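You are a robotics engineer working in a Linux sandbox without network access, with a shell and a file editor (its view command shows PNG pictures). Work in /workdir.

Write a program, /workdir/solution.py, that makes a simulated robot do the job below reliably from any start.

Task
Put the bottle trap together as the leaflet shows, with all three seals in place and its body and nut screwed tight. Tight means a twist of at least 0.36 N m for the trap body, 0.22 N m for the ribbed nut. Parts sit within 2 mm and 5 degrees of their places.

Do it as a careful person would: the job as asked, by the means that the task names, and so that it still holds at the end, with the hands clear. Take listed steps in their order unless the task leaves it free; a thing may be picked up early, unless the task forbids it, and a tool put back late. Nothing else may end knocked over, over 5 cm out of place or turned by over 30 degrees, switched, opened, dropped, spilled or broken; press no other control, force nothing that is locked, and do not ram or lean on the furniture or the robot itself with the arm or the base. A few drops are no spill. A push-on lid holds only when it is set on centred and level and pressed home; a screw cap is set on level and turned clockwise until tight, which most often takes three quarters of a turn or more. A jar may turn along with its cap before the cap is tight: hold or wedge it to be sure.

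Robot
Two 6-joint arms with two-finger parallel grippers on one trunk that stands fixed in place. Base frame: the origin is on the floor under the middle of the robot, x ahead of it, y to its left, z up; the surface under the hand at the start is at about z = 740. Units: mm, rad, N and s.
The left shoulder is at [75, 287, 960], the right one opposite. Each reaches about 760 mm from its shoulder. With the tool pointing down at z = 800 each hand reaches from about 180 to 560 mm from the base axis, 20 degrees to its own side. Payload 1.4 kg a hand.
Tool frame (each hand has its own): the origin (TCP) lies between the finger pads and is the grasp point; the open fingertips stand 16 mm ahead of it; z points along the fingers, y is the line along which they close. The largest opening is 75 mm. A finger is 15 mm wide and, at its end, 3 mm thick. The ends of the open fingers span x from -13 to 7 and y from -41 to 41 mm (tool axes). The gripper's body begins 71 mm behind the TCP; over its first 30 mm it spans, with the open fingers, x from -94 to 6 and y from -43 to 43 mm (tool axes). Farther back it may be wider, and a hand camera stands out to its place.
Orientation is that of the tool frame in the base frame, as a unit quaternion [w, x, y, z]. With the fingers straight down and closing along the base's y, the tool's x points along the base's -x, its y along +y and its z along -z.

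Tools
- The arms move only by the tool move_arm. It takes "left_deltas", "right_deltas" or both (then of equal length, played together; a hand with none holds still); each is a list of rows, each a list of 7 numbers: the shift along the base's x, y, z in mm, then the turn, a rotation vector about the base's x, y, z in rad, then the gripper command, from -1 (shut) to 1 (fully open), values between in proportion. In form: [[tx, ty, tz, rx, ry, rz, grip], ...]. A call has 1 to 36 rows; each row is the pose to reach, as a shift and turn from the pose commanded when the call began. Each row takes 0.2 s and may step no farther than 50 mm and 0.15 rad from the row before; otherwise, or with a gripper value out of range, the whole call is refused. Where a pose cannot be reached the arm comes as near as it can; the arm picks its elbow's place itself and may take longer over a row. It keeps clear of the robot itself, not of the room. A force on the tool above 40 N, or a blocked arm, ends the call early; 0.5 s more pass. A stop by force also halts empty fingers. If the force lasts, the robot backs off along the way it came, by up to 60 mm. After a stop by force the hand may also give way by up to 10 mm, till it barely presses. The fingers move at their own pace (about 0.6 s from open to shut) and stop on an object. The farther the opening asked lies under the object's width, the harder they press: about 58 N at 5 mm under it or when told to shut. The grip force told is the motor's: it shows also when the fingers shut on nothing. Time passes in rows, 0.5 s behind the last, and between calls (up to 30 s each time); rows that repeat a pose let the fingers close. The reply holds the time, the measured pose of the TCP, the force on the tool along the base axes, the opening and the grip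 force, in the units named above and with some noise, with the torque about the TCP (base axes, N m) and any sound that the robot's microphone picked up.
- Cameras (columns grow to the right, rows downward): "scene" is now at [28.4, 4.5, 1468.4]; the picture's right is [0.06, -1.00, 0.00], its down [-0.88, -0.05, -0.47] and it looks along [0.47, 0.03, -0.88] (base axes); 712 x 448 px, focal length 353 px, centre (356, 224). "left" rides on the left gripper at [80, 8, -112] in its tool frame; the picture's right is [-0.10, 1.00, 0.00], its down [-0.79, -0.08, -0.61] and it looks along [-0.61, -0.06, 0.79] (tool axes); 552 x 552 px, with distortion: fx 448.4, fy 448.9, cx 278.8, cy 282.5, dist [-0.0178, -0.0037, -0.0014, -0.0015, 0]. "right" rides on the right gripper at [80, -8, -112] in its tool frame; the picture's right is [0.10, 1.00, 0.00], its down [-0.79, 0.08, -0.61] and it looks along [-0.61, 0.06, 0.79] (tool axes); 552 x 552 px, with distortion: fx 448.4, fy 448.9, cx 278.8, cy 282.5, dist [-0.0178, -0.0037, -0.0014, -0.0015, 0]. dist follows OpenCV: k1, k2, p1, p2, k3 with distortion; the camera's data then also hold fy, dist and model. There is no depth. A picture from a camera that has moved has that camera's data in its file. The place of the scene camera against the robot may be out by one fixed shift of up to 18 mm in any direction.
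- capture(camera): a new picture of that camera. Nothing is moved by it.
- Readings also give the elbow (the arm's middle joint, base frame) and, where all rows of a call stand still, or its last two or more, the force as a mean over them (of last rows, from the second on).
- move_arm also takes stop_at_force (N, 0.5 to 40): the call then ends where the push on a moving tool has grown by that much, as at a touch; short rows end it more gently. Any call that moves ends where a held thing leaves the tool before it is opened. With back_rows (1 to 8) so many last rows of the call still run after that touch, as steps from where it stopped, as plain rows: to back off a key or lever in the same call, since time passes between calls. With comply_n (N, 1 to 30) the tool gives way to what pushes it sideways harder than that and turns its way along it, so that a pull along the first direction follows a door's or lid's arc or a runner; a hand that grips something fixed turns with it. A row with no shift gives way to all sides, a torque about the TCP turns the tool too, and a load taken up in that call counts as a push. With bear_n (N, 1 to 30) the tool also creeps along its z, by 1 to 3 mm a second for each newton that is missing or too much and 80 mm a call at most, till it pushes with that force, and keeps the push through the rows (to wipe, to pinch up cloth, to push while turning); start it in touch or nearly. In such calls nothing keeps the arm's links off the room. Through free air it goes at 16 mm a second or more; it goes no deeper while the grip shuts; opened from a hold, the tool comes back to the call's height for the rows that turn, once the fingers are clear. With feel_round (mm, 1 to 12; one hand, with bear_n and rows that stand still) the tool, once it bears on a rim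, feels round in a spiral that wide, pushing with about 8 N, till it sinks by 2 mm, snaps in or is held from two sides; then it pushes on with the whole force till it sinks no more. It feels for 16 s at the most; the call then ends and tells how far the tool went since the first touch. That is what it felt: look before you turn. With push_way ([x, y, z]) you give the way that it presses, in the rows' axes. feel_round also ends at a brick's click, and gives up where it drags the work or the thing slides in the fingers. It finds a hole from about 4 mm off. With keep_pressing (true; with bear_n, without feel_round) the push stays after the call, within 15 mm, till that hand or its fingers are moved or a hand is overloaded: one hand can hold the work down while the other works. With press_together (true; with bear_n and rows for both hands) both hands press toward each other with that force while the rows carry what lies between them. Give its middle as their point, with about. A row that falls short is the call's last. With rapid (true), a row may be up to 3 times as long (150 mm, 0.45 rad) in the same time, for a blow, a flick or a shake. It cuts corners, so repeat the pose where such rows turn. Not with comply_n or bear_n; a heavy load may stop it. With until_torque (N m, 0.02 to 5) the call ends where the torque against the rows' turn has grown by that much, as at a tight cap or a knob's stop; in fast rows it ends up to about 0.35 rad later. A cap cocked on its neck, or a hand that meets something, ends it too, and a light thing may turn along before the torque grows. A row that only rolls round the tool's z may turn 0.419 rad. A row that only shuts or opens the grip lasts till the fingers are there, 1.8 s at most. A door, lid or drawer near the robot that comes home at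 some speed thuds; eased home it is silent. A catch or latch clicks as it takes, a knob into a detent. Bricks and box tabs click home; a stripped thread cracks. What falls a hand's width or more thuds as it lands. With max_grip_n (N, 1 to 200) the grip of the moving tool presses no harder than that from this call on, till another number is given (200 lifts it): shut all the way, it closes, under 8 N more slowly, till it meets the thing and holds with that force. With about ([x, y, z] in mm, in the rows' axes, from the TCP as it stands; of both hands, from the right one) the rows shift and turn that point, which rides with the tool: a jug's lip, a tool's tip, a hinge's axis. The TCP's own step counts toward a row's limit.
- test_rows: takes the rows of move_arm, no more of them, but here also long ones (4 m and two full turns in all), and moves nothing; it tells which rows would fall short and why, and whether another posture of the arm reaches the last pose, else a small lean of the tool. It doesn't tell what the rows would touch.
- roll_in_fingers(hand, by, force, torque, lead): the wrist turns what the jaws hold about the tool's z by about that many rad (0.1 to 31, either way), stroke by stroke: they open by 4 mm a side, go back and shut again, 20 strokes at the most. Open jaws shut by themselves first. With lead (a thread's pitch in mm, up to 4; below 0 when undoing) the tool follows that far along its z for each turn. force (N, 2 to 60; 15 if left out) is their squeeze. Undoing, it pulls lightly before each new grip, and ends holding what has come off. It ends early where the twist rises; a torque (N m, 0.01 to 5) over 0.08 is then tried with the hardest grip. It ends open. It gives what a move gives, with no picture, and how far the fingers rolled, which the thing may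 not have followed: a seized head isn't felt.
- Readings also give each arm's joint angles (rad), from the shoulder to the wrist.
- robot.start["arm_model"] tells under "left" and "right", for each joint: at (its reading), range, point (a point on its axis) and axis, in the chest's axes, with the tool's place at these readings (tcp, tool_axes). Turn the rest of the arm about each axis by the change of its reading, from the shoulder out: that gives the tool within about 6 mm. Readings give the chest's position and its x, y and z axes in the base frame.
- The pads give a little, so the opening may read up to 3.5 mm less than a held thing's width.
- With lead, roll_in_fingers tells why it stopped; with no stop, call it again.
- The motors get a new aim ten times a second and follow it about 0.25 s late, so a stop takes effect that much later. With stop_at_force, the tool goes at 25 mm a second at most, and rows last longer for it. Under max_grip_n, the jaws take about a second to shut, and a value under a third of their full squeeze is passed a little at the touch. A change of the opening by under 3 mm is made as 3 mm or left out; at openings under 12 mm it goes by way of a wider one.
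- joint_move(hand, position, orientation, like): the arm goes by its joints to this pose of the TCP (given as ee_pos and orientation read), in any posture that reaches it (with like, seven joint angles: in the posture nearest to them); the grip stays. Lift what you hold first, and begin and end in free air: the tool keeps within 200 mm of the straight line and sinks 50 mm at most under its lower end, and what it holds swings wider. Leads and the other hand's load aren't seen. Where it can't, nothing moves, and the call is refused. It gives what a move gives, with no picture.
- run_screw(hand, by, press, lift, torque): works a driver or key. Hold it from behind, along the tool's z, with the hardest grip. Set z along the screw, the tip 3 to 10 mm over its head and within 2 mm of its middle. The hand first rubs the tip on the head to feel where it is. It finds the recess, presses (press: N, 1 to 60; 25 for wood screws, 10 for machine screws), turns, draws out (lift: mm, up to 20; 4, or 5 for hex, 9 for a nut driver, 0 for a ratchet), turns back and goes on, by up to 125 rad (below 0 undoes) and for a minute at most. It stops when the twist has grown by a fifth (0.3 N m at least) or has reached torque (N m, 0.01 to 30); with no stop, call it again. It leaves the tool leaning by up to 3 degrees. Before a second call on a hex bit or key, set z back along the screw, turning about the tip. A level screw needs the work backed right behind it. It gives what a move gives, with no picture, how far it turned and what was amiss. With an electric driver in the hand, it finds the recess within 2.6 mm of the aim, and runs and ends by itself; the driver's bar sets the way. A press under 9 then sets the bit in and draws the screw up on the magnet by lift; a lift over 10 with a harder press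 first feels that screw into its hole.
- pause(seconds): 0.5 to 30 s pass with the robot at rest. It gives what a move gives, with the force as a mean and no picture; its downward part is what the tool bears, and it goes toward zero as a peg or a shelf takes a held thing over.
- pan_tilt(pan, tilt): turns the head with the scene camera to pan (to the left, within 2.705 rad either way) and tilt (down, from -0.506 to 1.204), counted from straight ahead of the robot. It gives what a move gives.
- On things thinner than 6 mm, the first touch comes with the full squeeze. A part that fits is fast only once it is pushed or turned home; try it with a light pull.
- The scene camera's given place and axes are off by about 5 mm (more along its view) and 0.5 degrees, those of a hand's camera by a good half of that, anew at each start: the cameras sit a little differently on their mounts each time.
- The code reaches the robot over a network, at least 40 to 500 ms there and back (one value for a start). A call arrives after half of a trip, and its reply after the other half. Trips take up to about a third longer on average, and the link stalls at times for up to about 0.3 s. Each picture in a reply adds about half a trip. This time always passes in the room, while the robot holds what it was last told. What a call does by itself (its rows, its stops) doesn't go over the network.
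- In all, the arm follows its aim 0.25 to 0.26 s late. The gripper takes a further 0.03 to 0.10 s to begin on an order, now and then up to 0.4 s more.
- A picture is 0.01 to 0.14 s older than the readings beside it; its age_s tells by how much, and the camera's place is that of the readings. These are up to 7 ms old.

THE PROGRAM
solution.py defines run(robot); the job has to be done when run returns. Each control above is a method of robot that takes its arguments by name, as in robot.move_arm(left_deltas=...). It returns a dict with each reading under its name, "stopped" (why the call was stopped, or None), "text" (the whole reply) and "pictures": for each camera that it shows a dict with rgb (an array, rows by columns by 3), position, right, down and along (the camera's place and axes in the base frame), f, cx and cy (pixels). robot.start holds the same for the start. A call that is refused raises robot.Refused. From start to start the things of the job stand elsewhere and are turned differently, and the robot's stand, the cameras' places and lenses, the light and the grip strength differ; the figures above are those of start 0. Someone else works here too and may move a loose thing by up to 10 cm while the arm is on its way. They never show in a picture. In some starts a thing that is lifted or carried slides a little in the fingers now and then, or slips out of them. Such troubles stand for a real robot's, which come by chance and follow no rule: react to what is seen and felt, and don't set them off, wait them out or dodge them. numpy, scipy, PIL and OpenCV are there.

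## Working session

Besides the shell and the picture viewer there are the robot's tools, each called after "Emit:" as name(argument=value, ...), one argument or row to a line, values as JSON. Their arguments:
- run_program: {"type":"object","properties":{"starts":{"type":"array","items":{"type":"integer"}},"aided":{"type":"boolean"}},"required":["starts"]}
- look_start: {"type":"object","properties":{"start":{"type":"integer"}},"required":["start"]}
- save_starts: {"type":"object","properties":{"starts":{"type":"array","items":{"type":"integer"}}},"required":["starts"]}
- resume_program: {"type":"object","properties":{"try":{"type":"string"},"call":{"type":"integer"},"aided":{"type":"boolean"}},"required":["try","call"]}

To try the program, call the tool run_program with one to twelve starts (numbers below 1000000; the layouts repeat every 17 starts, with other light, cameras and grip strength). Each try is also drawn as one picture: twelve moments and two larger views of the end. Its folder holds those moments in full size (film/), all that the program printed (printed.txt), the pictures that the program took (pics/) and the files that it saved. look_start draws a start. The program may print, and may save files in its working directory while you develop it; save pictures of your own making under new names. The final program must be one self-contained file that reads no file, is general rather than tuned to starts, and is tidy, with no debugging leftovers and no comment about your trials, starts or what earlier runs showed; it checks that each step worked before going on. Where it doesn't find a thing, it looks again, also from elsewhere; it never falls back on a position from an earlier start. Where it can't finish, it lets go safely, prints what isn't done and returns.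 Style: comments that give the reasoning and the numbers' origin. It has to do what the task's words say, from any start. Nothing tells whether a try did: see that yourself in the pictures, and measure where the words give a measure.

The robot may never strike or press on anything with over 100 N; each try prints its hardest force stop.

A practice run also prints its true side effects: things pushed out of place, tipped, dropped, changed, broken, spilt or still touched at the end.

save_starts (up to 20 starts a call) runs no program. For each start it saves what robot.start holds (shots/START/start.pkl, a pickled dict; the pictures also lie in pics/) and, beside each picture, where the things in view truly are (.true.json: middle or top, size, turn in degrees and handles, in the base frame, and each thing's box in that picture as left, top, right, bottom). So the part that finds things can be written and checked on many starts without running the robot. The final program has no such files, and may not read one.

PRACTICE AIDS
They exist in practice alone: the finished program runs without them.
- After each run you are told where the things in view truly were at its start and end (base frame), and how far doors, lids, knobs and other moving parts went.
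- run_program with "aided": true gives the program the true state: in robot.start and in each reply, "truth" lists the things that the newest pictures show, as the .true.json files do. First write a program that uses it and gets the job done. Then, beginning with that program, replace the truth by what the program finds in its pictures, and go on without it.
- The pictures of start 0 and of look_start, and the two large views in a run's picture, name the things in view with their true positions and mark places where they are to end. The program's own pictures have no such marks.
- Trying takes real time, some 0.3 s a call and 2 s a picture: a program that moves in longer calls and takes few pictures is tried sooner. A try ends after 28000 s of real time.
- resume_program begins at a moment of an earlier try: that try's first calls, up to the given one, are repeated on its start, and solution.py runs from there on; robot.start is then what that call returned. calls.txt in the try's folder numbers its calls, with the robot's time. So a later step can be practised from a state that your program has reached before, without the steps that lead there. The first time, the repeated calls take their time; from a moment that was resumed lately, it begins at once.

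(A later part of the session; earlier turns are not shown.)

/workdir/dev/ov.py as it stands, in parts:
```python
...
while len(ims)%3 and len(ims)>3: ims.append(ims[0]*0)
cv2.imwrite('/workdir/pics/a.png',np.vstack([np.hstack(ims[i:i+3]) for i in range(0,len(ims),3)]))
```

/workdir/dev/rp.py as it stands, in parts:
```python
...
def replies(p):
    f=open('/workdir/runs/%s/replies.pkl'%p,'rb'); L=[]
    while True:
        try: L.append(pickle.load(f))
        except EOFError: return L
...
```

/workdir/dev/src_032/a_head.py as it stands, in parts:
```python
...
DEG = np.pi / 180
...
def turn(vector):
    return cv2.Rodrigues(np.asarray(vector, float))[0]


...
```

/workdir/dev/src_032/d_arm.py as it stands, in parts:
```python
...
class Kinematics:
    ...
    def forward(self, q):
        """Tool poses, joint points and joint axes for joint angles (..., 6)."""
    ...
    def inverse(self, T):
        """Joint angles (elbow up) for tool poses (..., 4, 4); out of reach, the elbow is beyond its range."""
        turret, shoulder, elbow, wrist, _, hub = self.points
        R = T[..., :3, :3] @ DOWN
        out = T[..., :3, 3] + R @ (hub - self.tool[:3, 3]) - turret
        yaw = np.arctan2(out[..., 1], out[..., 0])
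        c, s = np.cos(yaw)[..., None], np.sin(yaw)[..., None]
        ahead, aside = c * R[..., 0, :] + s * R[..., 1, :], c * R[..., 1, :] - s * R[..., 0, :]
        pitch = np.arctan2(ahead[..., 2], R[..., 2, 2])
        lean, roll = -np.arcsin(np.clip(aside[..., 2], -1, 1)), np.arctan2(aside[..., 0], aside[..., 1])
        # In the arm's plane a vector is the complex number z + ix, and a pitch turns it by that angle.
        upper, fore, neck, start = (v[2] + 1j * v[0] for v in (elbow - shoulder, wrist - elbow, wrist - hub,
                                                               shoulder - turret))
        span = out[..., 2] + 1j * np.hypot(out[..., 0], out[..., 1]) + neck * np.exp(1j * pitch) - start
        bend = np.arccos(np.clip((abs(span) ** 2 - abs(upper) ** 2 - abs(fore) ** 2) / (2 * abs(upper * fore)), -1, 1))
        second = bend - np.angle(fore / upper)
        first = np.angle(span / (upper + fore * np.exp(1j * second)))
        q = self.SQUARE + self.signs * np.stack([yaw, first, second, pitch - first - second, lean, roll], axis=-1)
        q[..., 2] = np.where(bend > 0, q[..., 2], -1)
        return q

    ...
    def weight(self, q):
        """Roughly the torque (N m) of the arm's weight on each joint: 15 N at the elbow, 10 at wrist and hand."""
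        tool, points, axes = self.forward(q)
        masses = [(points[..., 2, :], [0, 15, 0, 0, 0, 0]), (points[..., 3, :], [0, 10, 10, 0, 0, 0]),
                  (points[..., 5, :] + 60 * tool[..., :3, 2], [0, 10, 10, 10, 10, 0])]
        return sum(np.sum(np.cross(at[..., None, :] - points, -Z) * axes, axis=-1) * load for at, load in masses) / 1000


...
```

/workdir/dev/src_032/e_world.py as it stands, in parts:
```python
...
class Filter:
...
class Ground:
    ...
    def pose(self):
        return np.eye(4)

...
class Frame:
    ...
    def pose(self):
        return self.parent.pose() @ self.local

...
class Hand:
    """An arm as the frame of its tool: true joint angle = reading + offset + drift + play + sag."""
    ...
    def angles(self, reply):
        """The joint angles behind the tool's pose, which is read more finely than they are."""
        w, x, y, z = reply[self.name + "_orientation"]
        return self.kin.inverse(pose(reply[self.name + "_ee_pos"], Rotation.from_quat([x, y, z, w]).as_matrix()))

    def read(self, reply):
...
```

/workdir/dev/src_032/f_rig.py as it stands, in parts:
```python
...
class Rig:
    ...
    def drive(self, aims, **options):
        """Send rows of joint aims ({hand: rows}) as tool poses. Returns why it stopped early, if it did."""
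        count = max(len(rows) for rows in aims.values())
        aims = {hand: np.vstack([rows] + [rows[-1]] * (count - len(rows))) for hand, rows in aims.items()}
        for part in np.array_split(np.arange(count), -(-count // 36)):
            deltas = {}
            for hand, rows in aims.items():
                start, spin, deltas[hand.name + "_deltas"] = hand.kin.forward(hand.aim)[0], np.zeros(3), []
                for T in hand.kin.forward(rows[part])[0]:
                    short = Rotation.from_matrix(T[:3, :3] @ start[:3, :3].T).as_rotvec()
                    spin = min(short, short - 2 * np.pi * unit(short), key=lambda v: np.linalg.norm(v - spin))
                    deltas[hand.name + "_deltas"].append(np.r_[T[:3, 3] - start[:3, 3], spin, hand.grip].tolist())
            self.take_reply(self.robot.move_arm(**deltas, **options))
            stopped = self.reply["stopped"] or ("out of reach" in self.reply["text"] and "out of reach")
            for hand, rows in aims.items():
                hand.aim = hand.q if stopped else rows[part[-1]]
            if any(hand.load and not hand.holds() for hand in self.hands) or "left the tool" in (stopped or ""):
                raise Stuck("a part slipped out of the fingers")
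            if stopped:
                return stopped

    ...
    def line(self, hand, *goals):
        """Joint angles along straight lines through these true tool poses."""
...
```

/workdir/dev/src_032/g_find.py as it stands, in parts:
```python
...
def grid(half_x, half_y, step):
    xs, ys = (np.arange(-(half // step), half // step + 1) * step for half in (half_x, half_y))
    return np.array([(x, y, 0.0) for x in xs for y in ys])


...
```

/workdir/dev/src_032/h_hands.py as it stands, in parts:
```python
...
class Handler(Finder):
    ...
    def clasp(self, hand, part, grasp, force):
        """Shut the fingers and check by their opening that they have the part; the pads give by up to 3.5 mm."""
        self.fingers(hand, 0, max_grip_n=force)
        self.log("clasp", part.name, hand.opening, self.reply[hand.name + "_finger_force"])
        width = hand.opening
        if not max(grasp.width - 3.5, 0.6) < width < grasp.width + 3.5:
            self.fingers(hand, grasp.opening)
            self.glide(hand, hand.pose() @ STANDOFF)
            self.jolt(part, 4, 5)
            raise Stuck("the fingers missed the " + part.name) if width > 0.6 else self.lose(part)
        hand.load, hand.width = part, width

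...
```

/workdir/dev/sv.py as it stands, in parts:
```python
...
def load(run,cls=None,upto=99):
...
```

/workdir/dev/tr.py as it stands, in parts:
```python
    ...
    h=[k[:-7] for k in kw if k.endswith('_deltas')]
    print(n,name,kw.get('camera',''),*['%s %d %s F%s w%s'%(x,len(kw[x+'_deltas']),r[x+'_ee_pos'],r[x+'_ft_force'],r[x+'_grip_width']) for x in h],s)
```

```bash
cd /workdir && cat src/g_find.py; cat dev/devlib.py dev/x21.py dev/x22.py; cat dev/lg.sh dev/t59.py dev/rp.py
```

```text
# ---------------------------------------------------------------------------------------------------------------
# Finding things whose places are not known.

def yaws(count):
    return [turn(Z * 2 * np.pi * k / count) for k in range(count)]


def level_spread(T, across, height, tilt, yaw):
    """A spread given in level axes at T's origin, as one in T's own axes."""
    R = np.kron(np.eye(2), T[:3, :3].T)
    return R @ spread_of((across, across, height), (tilt, tilt, yaw)) @ R.T


def sweep(picture, view, shape, start, offsets):
    """Slide a shape's edges from pose start over these level offsets. Returns the best score and its pose."""
    outline = Outline(picture, shape, view @ start, rough=True)
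    few = slice(None, None, len(outline.pixels) // 70 + 1)
    if len(outline.pixels) < 12:
        return 0.0, start
    pixels = outline.pixels[few] + np.moveaxis(outline.flow[few, :, :3] @ (offsets @ start[:3, :3]).T, 2, 0)
    scores = balanced(picture.support(pixels, outline.inward[few], outline.paints[few]), outline.lengthwise[few])
    return float(scores.max()), pose(offsets[scores.argmax()]) @ start


def alike(A, B):
    return np.linalg.norm((A - B)[:3, 3]) < 15 and A[:3, 2] @ B[:3, 2] > 0.9


def grid(half_x, half_y, step):
    xs, ys = (np.arange(-(half // step), half // step + 1) * step for half in (half_x, half_y))
    return np.array([(x, y, 0.0) for x in xs for y in ys])


TILE = grid(45, 45, 5)


def attitudes(part, fallen):
    """The ways in which a part may be laid out, and with fallen also those in which a fall may leave it."""
    quarter, half = turn(X * np.pi / 2), turn(X * np.pi)
    standing = [np.eye(3)] + [R @ turn(X * 18 * DEG) for R in yaws(6)]  # also with one side on the board's edge
    lying = [R @ quarter for R in yaws(24)]
    propped = [R @ turn(Z * roll * DEG) for R in lying for roll in (-10, 190)]  # on the outlet, to either side
    usual, rare = {"body": (propped, yaws(18)),
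                   "tube": (standing[:1] + lying, []), "pipe": (standing[:1] + lying, [half]),
                   "cup": (standing, lying + [half]), "nut": (standing, [half])}.get(part.name, (standing, []))
    return usual + rare * fallen


class Guess:
    """A pose at which a part may be, with how well and how much of it fitted in each picture; near ones count more."""

    def __init__(self, part, T):
        self.part, self.pose, self.spread, self.fits = part, T, level_spread(T, 4, 6, 5, 5), [(0.0, 0.0, 0.01)]

    def score(self):
        likeness, share, weight = np.array(self.fits).T
        return float(np.average(likeness, weights=weight) * min(1, share.max() / 0.75))

    def sure(self):
        """Beyond what the leaflet's drawings and edges can feign, which takes more for a single picture."""
        return self.score() > (0.7 if len(self.fits) > 2 else 0.8)


class Finder(Rig):
    RAY = unit(np.array([0, -0.27, 1]))  # in a hand's picture, the direction that its fingers leave freest
    SIGHTS = np.array([pose(rotation=around @ turn(Y * (180 - slant) * DEG) @ roll)
                       for around in yaws(18) for slant in (12, 25, 38, 50, 62, 74) for roll in yaws(12)])

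    def viewpoints(self, hand, target, distances, wish, stances=()):
        """A few sets of joint angles from which the hand's camera sees the target, from near and from about the
        direction wished. They keep clear of the other arm in these stances."""
        found, missing = [], [part for part in self.parts.values() if not part.known]
        for distance in distances:
            cameras = pose(target) @ self.SIGHTS @ pose(-distance * Z, swing(self.RAY, Z))
            q = hand.solve(cameras @ inv(hand.eye.local))
            leeway = hand.kin.leeway(q)
            q, eyes, leeway = q[leeway > 0.03], cameras[leeway > 0.03, :3, 3], leeway[leeway > 0.03]
            room = self.clearance(hand, q, cargo=self.cargo(hand))
            sight = target + np.linspace(55 / distance, 0.6, 8)[:, None, None] * (eyes - target)
            clear = self.distance(sight, missing)
            for stance in stances:
                room = np.minimum(room, self.apart(hand, q, stance) - 10)
                clear = np.minimum(clear, self.gaps_to_other(hand, sight, 0, stance))
            score = (unit(eyes - target) @ unit(wish) + np.minimum(leeway, 0.2) + np.minimum(room, 40) / 200 - distance / 300
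                     - 0.04 * np.linalg.norm(q - hand.q, axis=1) + np.minimum(clear.min(axis=0), 25) / 50)
            found += zip(score[room > 20], q[room > 20])
        return [q for _, q in sorted(found, key=lambda option: -option[0])[:20:5]]

    def overview(self, pan=0.0):
        """A picture from the head, with the arms out of the way."""
        self.park(*self.hands)
        self.take_reply(self.robot.pan_tilt(pan=pan, tilt=1.1))
        return self.picture("scene")

    def adopt(self, picture, thing, starts, spread):
        """Take the best fit from these poses, with a loose prior, as the thing's place."""
        view = inv(picture.eye.pose())
        fit = max((match(picture, thing.shape, view @ T, spread) for T in starts), key=lambda fit: fit.quality)
        if fit.quality > 0.3:
            found = picture.eye.pose() @ fit.pose
            thing.reset(GROUND, pose(np.r_[found[:2, 3], starts[0][2, 3]], swing(found[:3, 2], Z) @ found[:3, :3]), spread)
            self.world.observe(thing, picture.eye, fit.pose, fit.info, fit.pull, spread_of(1, 0.3))
            thing.found = True

    def find_board(self, picture):
        """The board is the large brown patch. The rails tell which way round it lies."""
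        camera = picture.eye.pose()
        tint = np.log((picture.rgb[..., 0] + 8) / (picture.rgb[..., 2] + 8))
        brown = cv2.morphologyEx(np.uint8(tint - np.median(tint) > 0.3), cv2.MORPH_OPEN, np.ones((3, 3)))
        v, u = np.nonzero(brown)
        rays = np.c_[(np.c_[u, v] - picture.centre) / picture.f, np.ones(len(u))] @ camera[:3, :3].T
        points = camera[:3, 3] + rays * (BOARD_TOP - camera[2, 3]) / rays[:, 2:]
        labels = cv2.connectedComponents(brown)[1][v, u]
        near = np.hypot(points[:, 0] - 400, points[:, 1]) < 350  # where both arms can work
        if near.sum() > 1000:
            patch = np.float32(points[labels == np.bincount(labels[near]).argmax(), :2])
            middle, (width, height), degrees = cv2.minAreaRect(patch)
            starts = [pose((*middle, BOARD_TOP), turn(Z * (degrees + 90 * (width < height) + flip) * DEG))
                      for flip in (0, 180)]
            self.adopt(picture, self.board, starts, spread_of((14, 14, 0.1), (0.03, 0.03, 1.5)))

    def find_leaflet(self, picture):
        """It stands behind the board, about facing it."""
        view = inv(picture.eye.pose())
        tries = [sweep(picture, view, LEAFLET, self.board.pose() @ pose((x, y, TABLE - BOARD_TOP), turn(Z * yaw * DEG)),
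                       grid(30, 30, 5)) for x in range(-120, 121, 60) for y in (190, 250, 310) for yaw in range(-18, 19, 2)]
        best = max(tries, key=lambda found: found[0])[1]
        self.adopt(picture, self.leaflet, [best], spread_of((8, 8, 0.5), (0.5, 0.1, 1.5)))

    def begin(self):
        """Find the board and the leaflet from the head."""
        self.calibrate_mounts()
        for pan in (0.0, 0.3, -0.3):
            picture = self.overview(pan)
            if not self.board.known:
                self.find_board(picture)
            if self.board.known and not self.leaflet.known:
                self.find_leaflet(picture)
            if self.leaflet.known:
                return
        raise Stuck("the board and its leaflet were not found")

    def snapshot(self, target, distance, wish):
        """A picture of a place from an empty hand, with its view in the board's axes; None if none can get there."""
        for hand in sorted(self.hands, key=lambda hand: -hand.side * target[1]):
            if not hand.load and self.travel(hand, self.viewpoints(hand, target, (distance, distance + 50), wish)):
                picture = self.picture(hand.name)
                self.measure(picture, self.board, 0.3)
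                picture.view = inv(picture.eye.pose()) @ self.board.pose()
                return picture

    def sightings(self, picture, part, turns, tiles):
        """The few poses at which the part's edges best fit a picture, sought tile by tile."""
        view, skin = picture.view @ inv(self.board.pose()), self.skin(self.family(part), part)
        corners = picture.project(moved(view, tiles[:, None] + grid(30, 30, 30) + 15 * Z))
        found = [sweep(picture.coarse(), view, part.shape, pose(tile - (skin @ R[2]).min() * Z, R), TILE)
                 for tile in tiles[picture.shows(corners).any(axis=1)] for R in turns]
        chosen, most = [], 3 + len(turns) // 20  # the more ways it can lie, the more chance fits there are
        for score, T in sorted(found, key=lambda hit: -hit[0]):
            if len(chosen) < most and score > 0.12 and not any(alike(T, other) for other in chosen) and self.vacant(part, T):
                chosen.append(T)
        # The two ends of a lying part look much the same from afar.
        return chosen + [T @ pose(rotation=turn(X * np.pi)) for T in chosen[:1] if abs(T[2, 2]) < 0.5]

    def vacant(self, part, T):
        """Whether the part could be at this pose, for all that is known to be there; depth is good to some 10 mm."""
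        skin = moved(T, part.shape.skin)
        return (min(skin[:, 2].min() - TABLE, LEAFLET.distance(moved(inv(self.leaflet.pose()), skin)).min()) > -12
                and self.distance(T[None, :3, 3], self.parts.values())[0] > -3
                and not any(other.known and np.linalg.norm((other.pose() - T)[:3, 3]) < 30
                            for other in self.parts.values()))

    def test(self, guess, picture, fresh):
        """Fit a guess to one more picture."""
        view = picture.view @ inv(self.board.pose())
        shape, T, blockers = guess.part.shape, view @ guess.pose, self.blockers(view, guess.part)
        spread = guess.spread + spread_of(1.0, 1.0)
        fit = match(picture, shape, T, spread, blockers) if fresh else Fit(picture, shape, T, T, spread, blockers, (8, 4))
        if fit.share > 0.3:
            guess.fits.append((fit.likeness, fit.share, fit.share * (300 / np.linalg.norm(T[:3, 3])) ** 2))
            if fit.quality > 0.35:
                guess.pose, guess.spread = inv(view) @ fit.pose, np.linalg.inv(np.linalg.inv(guess.spread) + fit.info)

    def put_on_map(self, part, T):
        """The part was seen at pose T. One that stands level does so on the table or the board, a seal also on rails."""
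        root, spread = part.root(), level_spread(T, 3, 4, 4, 4)
        foot = T[2, 3] + (self.skin(self.family(part), part) @ T[2, :3]).min()
        floors = [TABLE, BOARD_TOP] + [BOARD_TOP + 9] * (part.shape.paint != "plain")
        floor = min(floors, key=lambda height: abs(height - foot))
        if T[2, 2] > np.cos(6 * DEG) and abs(floor - foot) < 4:
            T = pose(T[:3, 3] + (floor - foot) * Z, swing(T[:3, 2], Z) @ T[:3, :3])
            spread = level_spread(T, 3, 2, 1.5, 3)
        offset = inv(root.pose()) @ part.pose()
        root.reset(self.board, inv(self.board.pose()) @ T @ inv(offset), adjoint(offset) @ spread @ adjoint(offset).T)
        root.hang(GROUND, 0)
        root.found = True
        for member in self.family(part):
            member.misses = 0

    def survey(self, parts, cells, wish, fallen):
        """Look at these places until the parts are found. A true fit scores 0.45 to 0.9 and a chance one mostly under
        0.4, so the best fit of all is inspected from near by and then taken, which rules out its rivals there."""
        pictures, guesses, inspected = [], [], []
        tiles = grid(540, 360, 90)
        tiles[box_distance(tiles[:, :2], -BOARD.HALF, BOARD.HALF) > 0, 2] = TABLE - BOARD_TOP
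        tiles, cells = moved(self.board.pose(), tiles), cells[self.distance(cells, self.parts.values()) > 5]
        tiles = tiles[np.abs(tiles[:, None] - cells)[..., :2].max(axis=2).min(axis=1) < 45]
        while not all(part.known for part in parts):
            guesses = [guess for guess in guesses if not guess.part.known and self.vacant(guess.part, guess.pose)]
            best = max(guesses, key=Guess.score, default=None)
            if best and best.score() > (0.47 if len(cells) else 0.35):
                target, distance = best.pose[:3, 3], 260
                if best.sure() or any(np.linalg.norm(target - place) < 30 for place in inspected):
                    self.log("found", best.part.name, best.score(), (inv(self.board.pose()) @ best.pose)[:3, 3], best.pose[:3, 2] * 10, [(round(g.score(), 2), g.part.name) for g in guesses[:4] if g is not best])
                    self.put_on_map(best.part, best.pose)
                    continue
                # From the side, where its length shows, and from another way than before.
                side = unit(np.cross(Z, best.pose[:3, 2] + 0.2 * Y))
                way = Z + 0.7 * side * np.sign(side @ ([370, 0, 0] - target))
                inspected.append(target)
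            elif len(cells):
                crowd = np.sum(np.linalg.norm(cells[:, None] - cells, axis=2) < 110, axis=1)
                target, distance, way = cells[crowd.argmax()], 370, wish
            else:
                return
            cells = cells[np.linalg.norm(cells - target, axis=1) > 45]
            picture = self.snapshot(target, distance, way)
            self.log("snapshot", moved(inv(self.board.pose()), target), distance, len(cells), picture and picture.camera)
            if picture:
                around = moved(picture.view @ inv(self.board.pose()), cells[:, None] + grid(25, 25, 25))
                cells = cells[picture.shows(picture.project(around)).mean(axis=1) < 0.85]
                guesses = self.revise(guesses, [picture] + pictures, parts, fallen, tiles)
                pictures = [picture] + pictures[:5]

    def revise(self, guesses, pictures, parts, fallen, tiles):
        """The best guesses, once the first of these pictures has been taken into account."""
        new = [Guess(part, T) for part in parts if not part.known
               for T in self.sightings(pictures[0], part, attitudes(part, fallen), tiles)]
        for guess in guesses + new:
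            self.test(guess, pictures[0], True)
        for guess in new:
            for picture in pictures[1:]:
                if guess.score() > 0.3:
                    self.test(guess, picture, False)
        pictures[0].maps, pictures[0].small = {}, None
        kept = []
        for guess in sorted(guesses + new, key=Guess.score, reverse=True):
            if guess.score() > 0.3 and self.vacant(guess.part, guess.pose) and not any(
                    guess.part is old.part and alike(guess.pose, old.pose) for old in kept):
                kept.append(guess)
        return kept[:12]

    def find(self, parts, near=None):
        """Find parts round the place where they were lost, else on all the board and beside it, from two sides."""
        whole = moved(self.board.pose(), grid(360, 200, 40) + 15 * Z)
        if near is not None:
            self.survey(parts, np.r_[near[:2], BOARD_TOP + 15] + grid(120, 120, 40), Z - 0.3 * X, True)
        self.survey(parts, whole, Z - 0.3 * X, near is not None)
        self.survey(parts, whole, Z + 0.3 * X, True)
        if not all(part.known for part in parts):
            raise Stuck("not found: " + ", ".join(part.name for part in parts if not part.known))

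# ---- development only
import pickle,time,os,traceback
np.set_printoptions(precision=1,suppress=True,linewidth=200)
NAMES={'trap cup':'cup','cup seal':'seal','trap body':'body','dip tube':'tube','cone washer':'cone','ribbed nut':'nut','inlet pipe':'pipe','flat washer':'washer','trap parts board':'board'}
SS=np.array([1,1,1,DEG,DEG,DEG])
def LOG(*a):
    with open('log.txt','a') as f: print(*[round(float(x),2) if isinstance(x,(float,np.floating)) else x for x in a],file=f)
class Recorder:
    def __init__(s,robot,limit=900,keep=True):
        s.r=robot; s.start=robot.start; s.n=0; s.limit=limit; s.truth={}; s.t=0; s.t0=time.time(); s.keep=keep; s.Refused=robot.Refused
        s.note('start',{},robot.start)
    def note(s,name,kw,r):
        s.t=r.get('time_s',s.t)
        for t in r.get('truth',[]):
            if t['name'] in NAMES: s.truth[NAMES[t['name']]]=dict(t,n=s.n)
        if s.keep:
            with open('replies.pkl','ab') as f: pickle.dump((name,kw,dict(r)),f)
        ex=[l for l in r.get('text','').split('\n') if l and not l.startswith(('left_','right_','chest','head','time_s','left joints','right joints'))]
        if ex and name not in('capture','start'): LOG('   TEXT',s.n,ex)
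    def __getattr__(s,name):
        if name.startswith('__') or name=='r': raise AttributeError(name)
        def call(**kw):
            s.n+=1
            if s.n>s.limit: raise SystemExit('too many calls')
            r=getattr(s.r,name)(**kw); s.note(name,kw,r); return r
        return call
def say(rig,*a): LOG('[%d %.0f/%.0f]'%(rig.robot.n,rig.robot.t,time.time()-rig.robot.t0),*a)
Rig.log=say
def truepose(n,t):
    if n=='board': return pose(t['centre'][:2]+[750],turn(Z*t['yaw']*DEG))
    R=turn(Z*t['yaw']*DEG)@turn(X*t['tilt']*DEG)
    return pose(t['centre']-13.5*R[:,0]*(n=='body'),R)
def priors(rig):
    tr=rig.robot.truth
    D=rig.board.pose()@inv(truepose('board',tr['board']))
    for n,p in rig.parts.items():
        if n in tr:
            T=D@truepose(n,tr[n]); p.reset(GROUND,T,level_spread(T,4,1 if n=='body' else .5,3 if n=='body' else .3,3)); p.found=True
def tru(rig,*names):
    say(rig,'TRUTH',*['%s %s tilt %s yaw %s @%d;'%(n,t['centre'],t['tilt'],t['yaw'],t['n']) for n in names for t in [rig.robot.truth[n]]])
_mask=Rig.mask
def _keep(self,picture):
    _mask(self,picture); self.last_picture=picture
Rig.mask=_keep
_look=Rig.look
def _looked(self,camera,*things,**kw):
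    r=_look(self,camera,*things,**kw); P=self.last_picture
    im=np.clip(P.rgb*(150/max(np.percentile(P.rgb,90),1)),0,255).astype(np.uint8); im=cv2.resize(im,None,fx=2,fy=2)
    view=inv(P.eye.pose())
    for t in [self.board,*self.parts.values()]:
        if t.known:
            for u,v in Outline(P,t.shape,view@t.pose(),self.blockers(view,t)).pixels:
                cv2.circle(im,(int(round(2*u+.5)),int(round(2*v+.5))),1,(0,255,0) if r.get(t) else (255,0,255),-1)
    cv2.imwrite('o%03d.jpg'%self.robot.n,im[:,:,::-1],[1,85])
    with open('looks.pkl','ab') as f: pickle.dump(dict(n=self.robot.n,camera=camera,f=P.f,centre=P.centre,rgb=P.rgb.astype(np.float16),free=np.packbits(P.free),poses={k:view@t.pose() for k,t in self.parts.items() if t.known},quality={t.name:q for t,q in r.items()}),f)
    return r
Rig.look=_looked
def frames(rig):
    d={'ground':GROUND,'board':rig.board,'leaflet':rig.leaflet,**rig.parts}
    for h in rig.hands: d.update({h.name:h,h.name+'_base':h.base})
    d.update({k+'_eye':e for k,e in rig.eyes.items()})
    return d
def checkpoint(rig):
    F=frames(rig); name={id(v):k for k,v in F.items()}
    def pack(o): return {k:('@',name[id(v)]) if id(v) in name else v for k,v in vars(o).items() if id(v) in name or v is None or isinstance(v,(set,np.ndarray,float,int,bool,np.floating,np.bool_))}
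    st={k:pack(o) for k,o in F.items()}; st['rig']=pack(rig)
    pickle.dump((st,rig.world.cov,rig.robot.n,rig.robot.truth),open('cp%03d.pkl'%rig.robot.n,'wb')); say(rig,'CHECKPOINT')
def restore(cls,robot,folder,call,limit=900):
    st,cov,n,truth=pickle.load(open('/workdir/runs/%s/cp%03d.pkl'%(folder,call),'rb'))
    k=folder.split('start')[1]; first=pickle.load(open('/workdir/runs/%s/start.pkl'%folder,'rb'))
    rec=Recorder(robot,limit); rec.start=first; rec.n=n; rec.truth=truth
    pickle.dump(first,open('start.pkl','wb'))
    rig=cls(rec); F=frames(rig); F['rig']=rig
    for k,d in st.items():
        for a,v in d.items(): setattr(F[k],a,F[v[1]] if isinstance(v,tuple) else v)
    rig.world.cov=cov
    for h in rig.hands: h.tool=None
    return rig
def fresh(cls,robot,limit=900):
    pickle.dump(dict(robot.start),open('start.pkl','wb'))
    return cls(Recorder(robot,limit))
def report(rig):
    tr=rig.robot.truth
    if 'cup' not in tr: return
    say(rig,'TRUTH',*['%s %s t%s @%d;'%(n,[int(v) for v in t['centre']],t['tilt'],t['n']) for n,t in tr.items() if n!='board' and t['n']>=rig.robot.n-4])
class Dev(Fitter):
    most=6
    def attempt(self,action):
        ok=super().attempt(action); report(self); checkpoint(self)
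        self.troubles=getattr(self,'troubles',0)+(not ok)
        if self.troubles>self.most: raise SystemExit('too many troubles')
        return ok
def job(rig):
    rig.work(); print('undone',rig.undone())
    import resource; say(rig,'END',rig.undone(),'MEM',resource.getrusage(0).ru_maxrss/1e3,'CPU',time.process_time())
def guarded(f,*a,**k):
    try: f(*a,**k)
    except BaseException:
        LOG(traceback.format_exc()); print(traceback.format_exc()[-500:])
def run(robot):
    guarded(job,fresh(Dev,robot,900))
#!/bin/bash
# lg.sh run from to
awk -v a=${2:-0} -v b=${3:-9999} '{ if (match($0,/^\[[0-9]+/)) n=substr($0,2,RLENGTH-1)+0; if (n>=a && n<=b) print }' /workdir/runs/$1/log.txt | grep -v "CHECKPOINT" | cut -c1-${4:-250}
exec(open('/workdir/dev/redo.py').read())
np.set_printoptions(precision=2)
run,cp,a,b=sys.argv[1],int(sys.argv[2]),int(sys.argv[3]),int(sys.argv[4])
Rig.log=lambda *a:None
class F(Fitter):
    def follow(s,paths,**kw):
        q0={h:h.q for h in paths}; tr={h:h.trim for h in paths}
        super().follow(paths,**kw)
        for h,p in paths.items():
            if s.robot.n>=a and h.load:
                print(s.robot.n,h.name,'step',(p[-1]-q0[h])/DEG,'err',(h.q-p[-1])/DEG,'trim',tr[h]/DEG,'way',h.way.round(),'mm',(h.poses(h.q)-h.poses(p[-1]))[:3,3].round(1),'lee %.2f'%h.kin.leeway(h.q))
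redo(run,cp,b,F)
# offline: replay the replies of a run
import glob,pickle,sys,time
for _f in sorted(glob.glob(__import__('os').environ.get('SRC','/workdir/src')+'/*.py'))+['/workdir/dev/devlib.py']: exec(compile(open(_f).read(),_f,'exec'))
def LOG(*a): print(*[round(float(x),2) if isinstance(x,(float,np.floating)) else x for x in a])
def replies(p):
    f=open('/workdir/runs/%s/replies.pkl'%p,'rb'); L=[]
    while True:
        try: L.append(pickle.load(f))
        except EOFError: return L
class Replay:
    class Refused(Exception): pass
    def __init__(s,run): s.L=replies(run); s.start=s.L[0][2]; s.k=0
    def __getattr__(s,name):
        def call(**kw):
            s.k+=1
            assert s.L[s.k][0]==name,(s.k,name,s.L[s.k][0])
            return s.L[s.k][2]
        return call
def sheet(ims,n,name):
    ims=list(ims)
    while len(ims)%n: ims.append(ims[0]*0)
    cv2.imwrite('/workdir/pics/'+name,np.vstack([np.hstack(ims[i:i+n]) for i in range(0,len(ims),n)])[:,:,::-1].astype(np.uint8))
Rig.look=_look
def offline(folder,call,cls=None):
    class R: start={}; Refused=Exception
    cwd=os.getcwd(); os.chdir('/tmp')
    rig=restore(cls or Fitter,R,folder,call); os.chdir(cwd); return rig
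```

```bash
cd /workdir && ls runs; cat dev/redo.py; for s in 34 37; do echo == $s; grep -n "TROUBLE" runs/032_start$s/log.txt | cut -c1-200; done
```

```text
020_start13
021_start13
022_start13
023_start13
024_start13
025_start13
026_start17
026_start18
026_start19
026_start20
026_start22
026_start23
026_start24
026_start25
026_start28
026_start31
026_start32
026_start33
027_start17
027_start19
027_start20
027_start23
027_start24
027_start25
027_start31
027_start32
027_start33
028_start1
028_start12
028_start13
028_start2
028_start4
028_start5
028_start7
028_start9
029_start1
030_start5
031_start13
032_start34
032_start37
032_start40
032_start42
032_start44
032_start45
032_start48
032_start49
# replay a run offline with the code that ran it, up to a call; gives `rig`
exec(open('/workdir/dev/rp.py').read())
class Halt(BaseException): pass
def redo(run,cp,upto,cls=None):
    rig=offline(run,cp,cls); L=replies(run); off=int(open(f'/workdir/runs/{run}/off').read()) if os.path.exists(f'/workdir/runs/{run}/off') else 0
    class R:
        n=cp; t=0; t0=time.time(); truth={}; Refused=Exception
        def __getattr__(s,name):
            def call(**kw):
                if s.n>=upto: raise Halt()
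                s.n+=1; assert L[s.n-off][0]==name,(s.n,name,L[s.n-off][0]); return L[s.n-off][2]
            return call
    rig.robot=R()
    try:
        while True: rig.advance()
    except Halt: pass
    return rig
== 34
148:[242 433/650] TROUBLE Stuck('a straight move leaves the reach of the arm') False
173:[294 566/904] TROUBLE Refused('row 1 steps farther than a row can; nothing moved') False
194:[320 615/988] TROUBLE Stuck('a straight move leaves the reach of the arm') False
198:[321 616/989] TROUBLE Stuck('no way to take the pipe to its place') False
202:[322 618/990] TROUBLE Stuck('no way to take the pipe to its place') False
208:[323 620/992] TROUBLE Stuck('no way to take the pipe to its place') False
212:[324 621/993] TROUBLE Stuck('no way to take the pipe to its place') False
== 37
77:[142 267/402] TROUBLE Stuck('the body could not be centred') False
100:[192 334/499] TROUBLE Stuck('the body could not be centred') False
104:[199 348/520] TROUBLE Refused('row 1 steps farther than a row can; nothing moved') False
110:[201 350/523] TROUBLE Refused('row 1 steps farther than a row can; nothing moved') False
114:[203 352/525] TROUBLE Refused('row 1 steps farther than a row can; nothing moved') False
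119:[209 361/541] TROUBLE Refused('row 1 steps farther than a row can; nothing moved') False
125:[211 363/544] TROUBLE Refused('row 1 steps farther than a row can; nothing moved') False
```

```bash
cd /workdir && for s in 40 42 44 45 48 49; do echo == $s; grep -n "TROUBLE\|END" runs/032_start$s/log.txt | cut -c1-200; done; df -h /workdir | tail -1
```

```text
== 40
147:[254 470/739] TROUBLE Stuck('the tube does not go in') False
292:[561 975/1508] TROUBLE Stuck('the washer could not be centred') False
310:[614 1044/1631] TROUBLE Stuck('the washer could not be centred') False
314:[615 1046/1632] TROUBLE Stuck('no way to take the washer to its place') False
334:[668 1113/1753] TROUBLE Stuck('the washer could not be centred') False
352:[721 1180/1875] TROUBLE Stuck('the washer could not be centred') False
356:[722 1181/1876] TROUBLE Stuck('no way to take the washer to its place') False
== 42
224:[386 851/1181] END [] MEM 437.86 CPU 120.46
== 44
1:[7 9/11] TROUBLE Stuck('the board and its leaflet were not found') False
4:[14 18/22] TROUBLE Stuck('the board and its leaflet were not found') False
9:[21 26/30] TROUBLE Stuck('the board and its leaflet were not found') False
208:[390 817/1184] TROUBLE Stuck('the pipe could not be centred') False
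226:[443 893/1287] TROUBLE Stuck('the pipe could not be centred') False
256:[515 1008/1428] TROUBLE Stuck('the pipe could not be centred') False
274:[568 1086/1539] TROUBLE Stuck('the pipe could not be centred') False
== 45
222:[397 779/1138] END [] MEM 304.75 CPU 139.2
== 48
213:[400 758/1080] TROUBLE Stuck('the pipe could not be centred') False
231:[453 820/1154] TROUBLE Stuck('the pipe could not be centred') False
236:[463 836/1171] TROUBLE Stuck('the pipe is not where it was') False
283:[557 971/1299] TROUBLE Stuck('the washer could not be centred') False
301:[610 1033/1363] TROUBLE Stuck('the washer could not be centred') False
328:[648 1096/1417] END [] MEM 334.42 CPU 173.07
== 49
219:[381 792/1153] END [] MEM 310.88 CPU 128.12
/dev/vda        252G  8.3G   73G  11% /
```

```bash
cd /workdir && dev/lg.sh 032_start44 330 460 220 | head -120
```

```text
[330 720/1037] close in pipe 0.67
[332 723/1039] close in pipe 0.65
[335 729/1042] clasp pipe 46.6 27.0
[337 731/1045] held pipe 0.58 [ 1.5 -0.5  0.5 -0.5 -0.3 -2.6]
[337 731/1045] carry pipe 1.0
[342 743/1060] looks [('body', [0.58, None]), ('pipe', [0.73, 0.59])]
[342 743/1060] align pipe [  4.4  -3.1 108.7] [ 4.2 -3.5] [0.2 0.5]
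[349 754/1075] looks [('body', [0.59, None]), ('pipe', [0.68, 0.54])]
[349 754/1075] align pipe [ 4.8 -1.2 89.8] [ 5.  -1.6] [-0.3  0.5]
[356 764/1092] looks [('body', [0.59, None]), ('pipe', [0.68, 0.59])]
[356 764/1092] align pipe [ 6.7  0.2 90.2] [ 7.2 -0.3] [-0.7  0.8]
[363 774/1109] looks [('body', [0.58, None]), ('pipe', [0.69, 0.58])]
[363 774/1109] align pipe [ 5.6 -0.9 89.9] [ 6.1 -1.4] [-0.7  0.7]
[370 784/1130] looks [('body', [0.58, None]), ('pipe', [0.68, 0.58])]
[370 784/1130] align pipe [ 5.7 -1.6 89.9] [ 6.1 -2.1] [-0.6  0.7]
[377 794/1149] looks [('body', [0.57, None]), ('pipe', [0.68, 0.56])]
[377 794/1149] align pipe [ 4.3 -1.3 89.9] [ 4.6 -1.8] [-0.3  0.6]
[384 804/1168] looks [('body', [0.58, None]), ('pipe', [0.66, 0.58])]
[384 804/1168] align pipe [ 4.2 -1.  89.6] [ 4.5 -1.6] [-0.5  0.8]
[390 817/1184] TROUBLE Stuck('the pipe could not be centred') False
[390 817/1184] TRUTH cup [458, -35, 777] t0 @390; seal [458, -36, 794] t0 @390; tube [458, -36, 825] t0 @390; cone [457, -36, 877] t0 @390; pipe [451, -32, 941] t2 @390; washer [344, -86, 761] t0 @390; body [446, -29, 83
[391 818/1185] carry pipe 1.0
[395 821/1190] looks [('body', [0.59, None]), ('pipe', [0.71, 0.61])]
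[395 821/1190] align pipe [  5.6  -3.  103.5] [ 6.3 -3.7] [-1.  1.]
[402 832/1205] looks [('body', [0.59, None]), ('pipe', [0.71, 0.57])]
[402 832/1205] align pipe [ 3.7 -1.3 89.7] [ 4.6 -1.6] [-1.2  0.5]
[409 842/1220] looks [('body', [0.59, None]), ('pipe', [0.7, 0.59])]
[409 842/1220] align pipe [ 5.2 -2.  89.8] [ 6.  -2.6] [-1.   0.8]
[416 851/1233] looks [('body', [0.61, None]), ('pipe', [0.7, 0.61])]
[416 851/1233] align pipe [ 3.1 -1.7 89.5] [ 3.5 -2.4] [-0.7  0.9]
[423 861/1247] looks [('body', [0.6, None]), ('pipe', [0.69, 0.61])]
[423 861/1247] align pipe [ 4.2 -2.4 89.8] [ 4.6 -3.1] [-0.6  1. ]
[430 871/1262] looks [('body', [0.6, None]), ('pipe', [0.68, 0.59])]
[430 871/1262] align pipe [ 5.3 -1.3 89.9] [ 5.8 -1.9] [-0.7  0.8]
[437 881/1276] looks [('body', [0.59, None]), ('pipe', [0.69, 0.59])]
[437 881/1276] align pipe [ 4.4 -1.3 89.9] [ 5.  -1.8] [-0.9  0.6]
[443 893/1287] TROUBLE Stuck('the pipe could not be centred') False
[443 893/1287] TRUTH cup [458, -35, 777] t0 @443; seal [459, -36, 794] t0 @443; tube [458, -36, 825] t0 @443; cone [458, -36, 877] t0 @443; pipe [454, -33, 942] t2 @443; washer [344, -86, 761] t0 @443; body [447, -29, 83
[444 895/1288] carry pipe 1.0
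[452 906/1300] set down pipe 0.68 [ -2.8  -0.   -0.6  -0.3   0.2 -71.6]
[452 906/1300] TRUTH cup [458, -35, 777] t0 @452; seal [459, -36, 794] t0 @452; tube [458, -36, 825] t0 @452; cone [458, -36, 877] t0 @452; pipe [392, 184, 791] t0 @452; washer [344, -86, 761] t0 @452; body [447, -29, 83
[452 906/1306] site [456.2 -40.1 776.5] [105.2] 18 18 3.09
[452 906/1306] TRUTH cup [458, -35, 777] t0 @452; seal [459, -36, 794] t0 @452; tube [458, -36, 825] t0 @452; cone [458, -36, 877] t0 @452; pipe [392, 184, 791] t0 @452; washer [344, -86, 761] t0 @452; body [447, -29, 83
[452 906/1307] plan pipe 1.0 left tilt 30.0
[454 915/1310] close in pipe 0.68
[456 917/1312] close in pipe 0.62
```

```bash
cd /workdir && ls runs/032_start44/cp* | tr '\n' ' '; dev/lg.sh 032_start40 200 270 220; dev/lg.sh 032_start40 490 620 220
```

```text
runs/032_start44/cp007.pkl runs/032_start44/cp014.pkl runs/032_start44/cp015.pkl runs/032_start44/cp021.pkl runs/032_start44/cp026.pkl runs/032_start44/cp044.pkl runs/032_start44/cp060.pkl runs/032_start44/cp088.pkl runs/032_start44/cp113.pkl runs/032_start44/cp126.pkl runs/032_start44/cp163.pkl runs/032_start44/cp172.pkl runs/032_start44/cp208.pkl runs/032_start44/cp232.pkl runs/032_start44/cp258.pkl runs/032_start44/cp272.pkl runs/032_start44/cp320.pkl runs/032_start44/cp328.pkl runs/032_start44/cp390.pkl runs/032_start44/cp443.pkl runs/032_start44/cp452.pkl runs/032_start44/cp515.pkl runs/032_start44/cp568.pkl [201 402/629] looks [('body', [0.64, None]), ('tube', [0.7, 0.64])]
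[201 402/629] align tube [-0.2 -0.4 84.8] [-0.  -0.3] [-0.2 -0.2]
[208 410/640] looks [('body', [0.62, None]), ('tube', [0.72, 0.61])]
[208 410/640] align tube [-0.5 -0.1 78.9] [-0.8  0.2] [ 0.4 -0.4]
[215 418/653] looks [('body', [0.63, None]), ('tube', [0.71, 0.62])]
[215 418/653] align tube [-1.   0.7 76.6] [-1.1  1. ] [ 0.1 -0.3]
[220 423/660] looks [('body', [0.63, None]), ('tube', [0.72, 0.65])]
[220 423/660] align tube [-0.3  0.1 78.8] [-0.2  0.1] [-0.1 -0.1]
[221 425/662] lower tube 65.2 [ 2.4 -3.8 73.4] [3.3 3.6 2.1]
[224 431/673] looks [('body', [0.64, None]), ('tube', [0.72, 0.67])]
[224 431/673] wiggle tube 73.2 [ 1.7 -1.6 72.5]
[227 433/678] looks [('body', [0.62, None]), ('tube', [0.72, 0.63])]
[227 433/678] align tube [-0.6 -0.1 74.3] [-0.9  0.5] [ 0.3 -0.7]
[231 436/684] looks [('body', [0.64, None]), ('tube', [0.7, 0.62])]
[231 436/684] align tube [-0.4 -0.4 77.8] [-0.6 -0.3] [ 0.2 -0.1]
[232 439/686] lower tube 65.2 [ 2.9 -2.8 72.3] [2.3 1.5 2.5]
[235 445/697] looks [('body', [0.63, None]), ('tube', [0.67, 0.67])]
[235 445/697] wiggle tube 73.2 [ 0.3 -1.7 72.3]
[238 447/702] looks [('body', [0.65, None]), ('tube', [0.73, 0.66])]
[238 447/702] align tube [ 0.1 -0.4 75.4] [ 0.3 -0.1] [-0.2 -0.3]
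[245 455/715] looks [('body', [0.64, None]), ('tube', [0.71, 0.68])]
[245 455/715] align tube [-0.4 -0.1 80.8] [-0.2  0. ] [-0.1 -0.1]
[248 457/720] looks [('body', [0.63, None]), ('tube', [0.7, 0.66])]
[248 457/720] align tube [ 0.4  0.  79. ] [0.5 0.1] [-0.2 -0.1]
[249 460/723] lower tube 65.2 [ 2.7 -2.  72.1] [1.1 0.7 1.7]
[252 465/734] looks [('body', [0.63, None]), ('tube', [0.71, 0.64])]
[252 465/734] wiggle tube 73.2 [ 1.4 -1.1 72.3]
[254 470/739] TROUBLE Stuck('the tube does not go in') False
[254 470/739] TRUTH cup [475, 146, 777] t0 @254; seal [474, 147, 794] t0 @254; tube [473, 151, 945] t1 @254; cone [394, -135, 763] t0 @254; pipe [274, -15, 760] t84 @254; washer [390, -224, 761] t0 @254; body [474, 160, 
[255 471/740] carry tube 1.0
[259 474/746] looks [('body', [0.64, None]), ('tube', [0.78, 0.68])]
[259 474/746] align tube [  0.6   0.5 109.3] [0.7 0.6] [-0.2 -0.1]
[266 482/755] looks [('body', [0.62, None]), ('tube', [0.74, 0.64])]
[266 482/755] align tube [-0.   0.8 94.7] [0.1 1. ] [-0.1 -0.3]
[492 873/1331] looks [('body', [0.7, 0.71]), ('pipe', [0.69, 0.57])]
[492 873/1331] seat pipe 0.69 [-0.3 -0.4  0.1] [-0.2  0.1]
[492 873/1331] TRUTH cup [468, 43, 777] t0 @492; seal [468, 44, 794] t0 @492; tube [468, 42, 825] t0 @492; cone [469, 42, 877] t0 @492; pipe [469, 43, 906] t0 @492; washer [390, -224, 761] t0 @492; body [472, 56, 836] t0
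[492 873/1331] plan washer 1.0 right tilt 30.0
[494 877/1334] close in washer 0.85
[500 886/1338] close in washer 0.76
[506 895/1343] clasp washer 6.5 38.1
[508 896/1346] held washer 0.83 [-1.2 -0.4  2.7 -1.3  0.3  0.4]
[508 896/1346] carry washer 1.0
[513 909/1360] looks [('pipe', [0.67, 0.64]), ('washer', [0.84, 0.77])]
[513 909/1360] align washer [-6.4 -0.5 67.2] [-6.3 -0.4] [-2.1 -1.1]
[520 919/1378] looks [('pipe', [0.68, 0.61]), ('washer', [0.77, 0.73])]
[520 919/1378] align washer [-4.  -1.6 44.1] [-4.  -1.6] [-0.4 -0.4]
[527 928/1400] looks [('pipe', [0.65, 0.65]), ('washer', [0.76, 0.74])]
[527 928/1400] align washer [-3.8 -1.1 44.7] [-3.7 -1.1] [-0.5 -1.4]
[534 937/1423] looks [('pipe', [0.0, 0.0]), ('washer', [0.76, 0.73])]
[534 937/1423] align washer [-0.1  1.1 45.4] [-0.1  1.2] [-0.7 -1.7]
[541 946/1446] looks [('pipe', [0.61, 0.65]), ('washer', [0.78, 0.72])]
[541 946/1446] align washer [-3.4 -0.3 44.7] [-3.4 -0.3] [-0.7 -1.2]
[548 956/1468] looks [('pipe', [0.64, 0.66]), ('washer', [0.77, 0.72])]
[548 956/1468] align washer [-3.4 -0.6 44.5] [-3.4 -0.6] [-0.8 -1. ]
[555 964/1488] looks [('pipe', [0.61, 0.67]), ('washer', [0.81, 0.72])]
[555 964/1488] align washer [-3.2 -0.3 44.6] [-3.2 -0.3] [-0.5 -0.9]
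[561 975/1508] TROUBLE Stuck('the washer could not be centred') False
[561 975/1508] TRUTH cup [474, 42, 777] t0 @561; seal [473, 42, 794] t0 @561; tube [474, 41, 825] t0 @561; cone [474, 41, 877] t0 @561; pipe [474, 41, 906] t0 @561; washer [479, 34, 960] t1 @561; body [477, 55, 836] t0 @
[562 976/1509] carry washer 1.0
[566 979/1514] looks [('pipe', [0.0, 0.0]), ('washer', [0.82, 0.72])]
[566 979/1514] align washer [ 5.7 -5.1 53.3] [ 5.8 -5.1] [-1.1 -0.4]
[573 988/1530] looks [('pipe', [0.0, 0.62]), ('washer', [0.74, 0.71])]
[573 988/1530] align washer [ 2.5 -4.1 43.7] [ 2.6 -4.1] [-1.2 -0.1]
[580 998/1546] looks [('pipe', [0.65, 0.61]), ('washer', [0.77, 0.68])]
[580 998/1546] align washer [ 0.6 -0.1 44. ] [ 0.6 -0.1] [-0.2 -1.2]
[587 1007/1563] looks [('pipe', [0.64, 0.65]), ('washer', [0.76, 0.72])]
[587 1007/1563] align washer [ 0.2 -2.3 44.2] [ 0.2 -2.3] [-0.5 -0.9]
[594 1016/1580] looks [('pipe', [0.65, 0.64]), ('washer', [0.76, 0.71])]
[594 1016/1580] align washer [ 0.5 -2.3 44.2] [ 0.5 -2.2] [-0.6 -1.1]
[601 1024/1597] looks [('pipe', [0.65, 0.64]), ('washer', [0.78, 0.69])]
[601 1024/1597] align washer [ 0.8 -1.7 43.9] [ 0.8 -1.7] [-0.7 -0.7]
[608 1033/1614] looks [('pipe', [0.66, 0.65]), ('washer', [0.77, 0.69])]
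[608 1033/1614] align washer [ 0.2 -2.3 43.9] [ 0.3 -2.3] [-1.1 -0.3]
[614 1044/1631] TROUBLE Stuck('the washer could not be centred') False
[614 1044/1631] TRUTH cup [475, 43, 777] t0 @614; seal [474, 44, 794] t0 @614; tube [475, 43, 825] t0 @614; cone [475, 43, 877] t0 @614; pipe [475, 43, 906] t0 @614; washer [474, 41, 959] t0 @614; body [478, 56, 836] t0 
[615 1046/1632] carry washer -0.08
[615 1046/1632] TROUBLE Stuck('no way to take the washer to its place') False
[615 1046/1632] TRUTH cup [475, 43, 777] t0 @615; seal [474, 44, 794] t0 @615; tube [475, 43, 825] t0 @615; cone [475, 43, 877] t0 @615; pipe [475, 43, 906] t0 @615; washer [474, 41, 959] t0 @615; body [478, 56, 836] t0 
[616 1048/1633] TRUTH cup [475, 43, 777] t0 @616; seal [474, 44, 794] t0 @616; tube [475, 43, 825] t0 @616; cone [475, 43, 877] t0 @616; pipe [475, 43, 906] t0 @616; washer [474, 41, 959] t0 @616; body [478, 56, 836] t0 
[616 1048/1633] carry washer 1.0
[620 1050/1638] looks [('pipe', [0.68, 0.59]), ('washer', [0.78, 0.7])]
[620 1050/1638] align washer [-1.8 -3.1 50.2] [-1.8 -3. ] [-0.6 -0.2]
```

```bash
cd /workdir && cat > dev/t60.py <<'E'
# collect aim / reading pairs straight from the recorded calls
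import os
os.environ['SRC']='/workdir/dev/src_032'
exec(open('/workdir/dev/rp.py').read())
out={}
for run in sorted(os.listdir('/workdir/runs')):
    if not run.startswith(('032','028','027')): continue
    L=replies(run); st=L[0][2]; W=Filter()
    H={n:Hand(W,n,st) for n in('left','right')}
    cmd={n:H[n].kin.forward(H[n].q)[0] for n in H}
    rows=[]
    for k,(name,kw,r) in enumerate(L[1:],1):
        if name!='move_arm': continue
        for n,h in H.items():
            q0=h.q; h.q=h.angles(r)
            if n+'_deltas' in kw:
                D=np.array(kw[n+'_deltas']); c=cmd[n]
                Ts=np.array([pose(c[:3,3]+d[:3],turn(d[3:6])@c[:3,:3]) for d in D]); a0=h.kin.inverse(c)
                cmd[n]=Ts[-1]; A=h.kin.inverse(Ts)
                stopped=r['stopped'] or 'out of reach' in r['text']
                if stopped: cmd[n]=h.kin.forward(h.q)[0]
                rows.append(dict(k=k,hand=n,aims=np.vstack([a0,A]),q0=q0,q=h.q,stopped=stopped,open=r[n+'_grip_width'],grip=D[-1,6],ff=r[n+'_finger_force'],F=r[n+'_ft_force'],M=r[n+'_moment'],w=h.kin.weight(h.q),kw={a:b for a,b in kw.items() if 'deltas' not in a},t=r['time_s']))
    out[run]=rows; print(run,len(rows),flush=True)
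pickle.dump(out,open('/workdir/dev/track.pkl','wb'))
E
python dev/t60.py
```

```text
027_start17 15
027_start19 9
027_start20 16
027_start23 15
027_start24 21
027_start25 6
027_start31 10
027_start32 8
027_start33 13
028_start1 92
028_start12 294
028_start13 273
028_start2 96
028_start4 264
028_start5 200
028_start7 124
028_start9 164
032_start34 217
032_start37 136
032_start40 492
032_start42 264
032_start44 385
032_start45 273
032_start48 451
032_start49 259
```

```bash
cd /workdir && cat > dev/t61.py <<'E'
import pickle,numpy as np
import matplotlib; matplotlib.use('Agg')
import matplotlib.pyplot as plt
D=pickle.load(open('/workdir/dev/track.pkl','rb')); DEG=np.pi/180
runs=['032_start40','032_start44','032_start48','032_start45','032_start37']
fig,ax=plt.subplots(len(runs),5,figsize=(20,3*len(runs)))
for i,run in enumerate(runs):
    for n,m in(('left','o'),('right','x')):
        R=[r for r in D[run] if r['hand']==n and not r['stopped'] and len(r['aims'])>2]
        e=np.array([r['q']-r['aims'][-1] for r in R])/DEG; k=np.array([r['k'] for r in R])
        for j in range(5):
            ax[i,j].plot(k,e[:,j+1],m,ms=3); ax[i,j].set_title(run+' j%d'%(j+1)); ax[i,j].grid(True); ax[i,j].set_ylim(-4,4)
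plt.tight_layout(); plt.savefig('/workdir/pics/a.png',dpi=80)
E
python dev/t61.py
```

```text
Traceback (most recent call last):
  File "/workdir/dev/t61.py", line 2, in <module>
    import matplotlib; matplotlib.use('Agg')
    ^^^^^^^^^^^^^^^^^
ModuleNotFoundError: No module named 'matplotlib'
```

```bash
cd /workdir && cat > dev/plot.py <<'E'
import cv2,numpy as np
COL=[(200,0,0),(0,0,220),(0,150,0),(0,140,220),(160,0,160),(100,100,100)]
def panel(series,title='',xl=None,yl=None,w=380,h=230):
    im=np.full((h,w,3),255,np.uint8)
    xs=np.concatenate([np.asarray(s[0],float) for s in series]); ys=np.concatenate([np.asarray(s[1],float) for s in series])
    xl=xl or (xs.min()-1e-6,xs.max()+1e-6); yl=yl or (ys.min()-1e-6,ys.max()+1e-6)
    P=lambda x,y:(int(35+(x-xl[0])/(xl[1]-xl[0])*(w-45)),int(h-18-(y-yl[0])/(yl[1]-yl[0])*(h-38)))
    for t in np.linspace(*yl,5):
        cv2.line(im,P(xl[0],t),P(xl[1],t),(220,220,220)); cv2.putText(im,'%.3g'%t,(0,P(xl[0],t)[1]+4),0,.35,(0,0,0))
    for t in np.linspace(*xl,5):
        cv2.line(im,P(t,yl[0]),P(t,yl[1]),(220,220,220)); cv2.putText(im,'%.3g'%t,(P(t,0)[0]-12,h-4),0,.35,(0,0,0))
    for c,(x,y) in zip(COL,series):
        for a,b in zip(x,y): cv2.circle(im,P(a,np.clip(b,*yl)),2,c,-1)
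    cv2.putText(im,title,(40,13),0,.45,(0,0,0)); return im
def save(rows,name='a.png'): cv2.imwrite('/workdir/pics/'+name,np.vstack([np.hstack(r) for r in rows]))
E
cat > dev/t61.py <<'E'
import pickle,numpy as np
exec(open('/workdir/dev/plot.py').read())
D=pickle.load(open('/workdir/dev/track.pkl','rb')); DEG=np.pi/180
runs=['032_start40','032_start44','032_start48','032_start45','032_start37']
rows=[]
for i,run in enumerate(runs):
    S=[]
    for n in('left','right'):
        R=[r for r in D[run] if r['hand']==n and not r['stopped'] and len(r['aims'])>2]
        S.append((np.array([r['k'] for r in R]),np.array([r['q']-r['aims'][-1] for r in R])/DEG))
    rows.append([panel([(k,e[:,j]) for k,e in S],run+' j%d'%j,yl=(-4,4)) for j in range(1,6)])
save(rows)
E
python dev/t61.py
```

```text
(no output)
```

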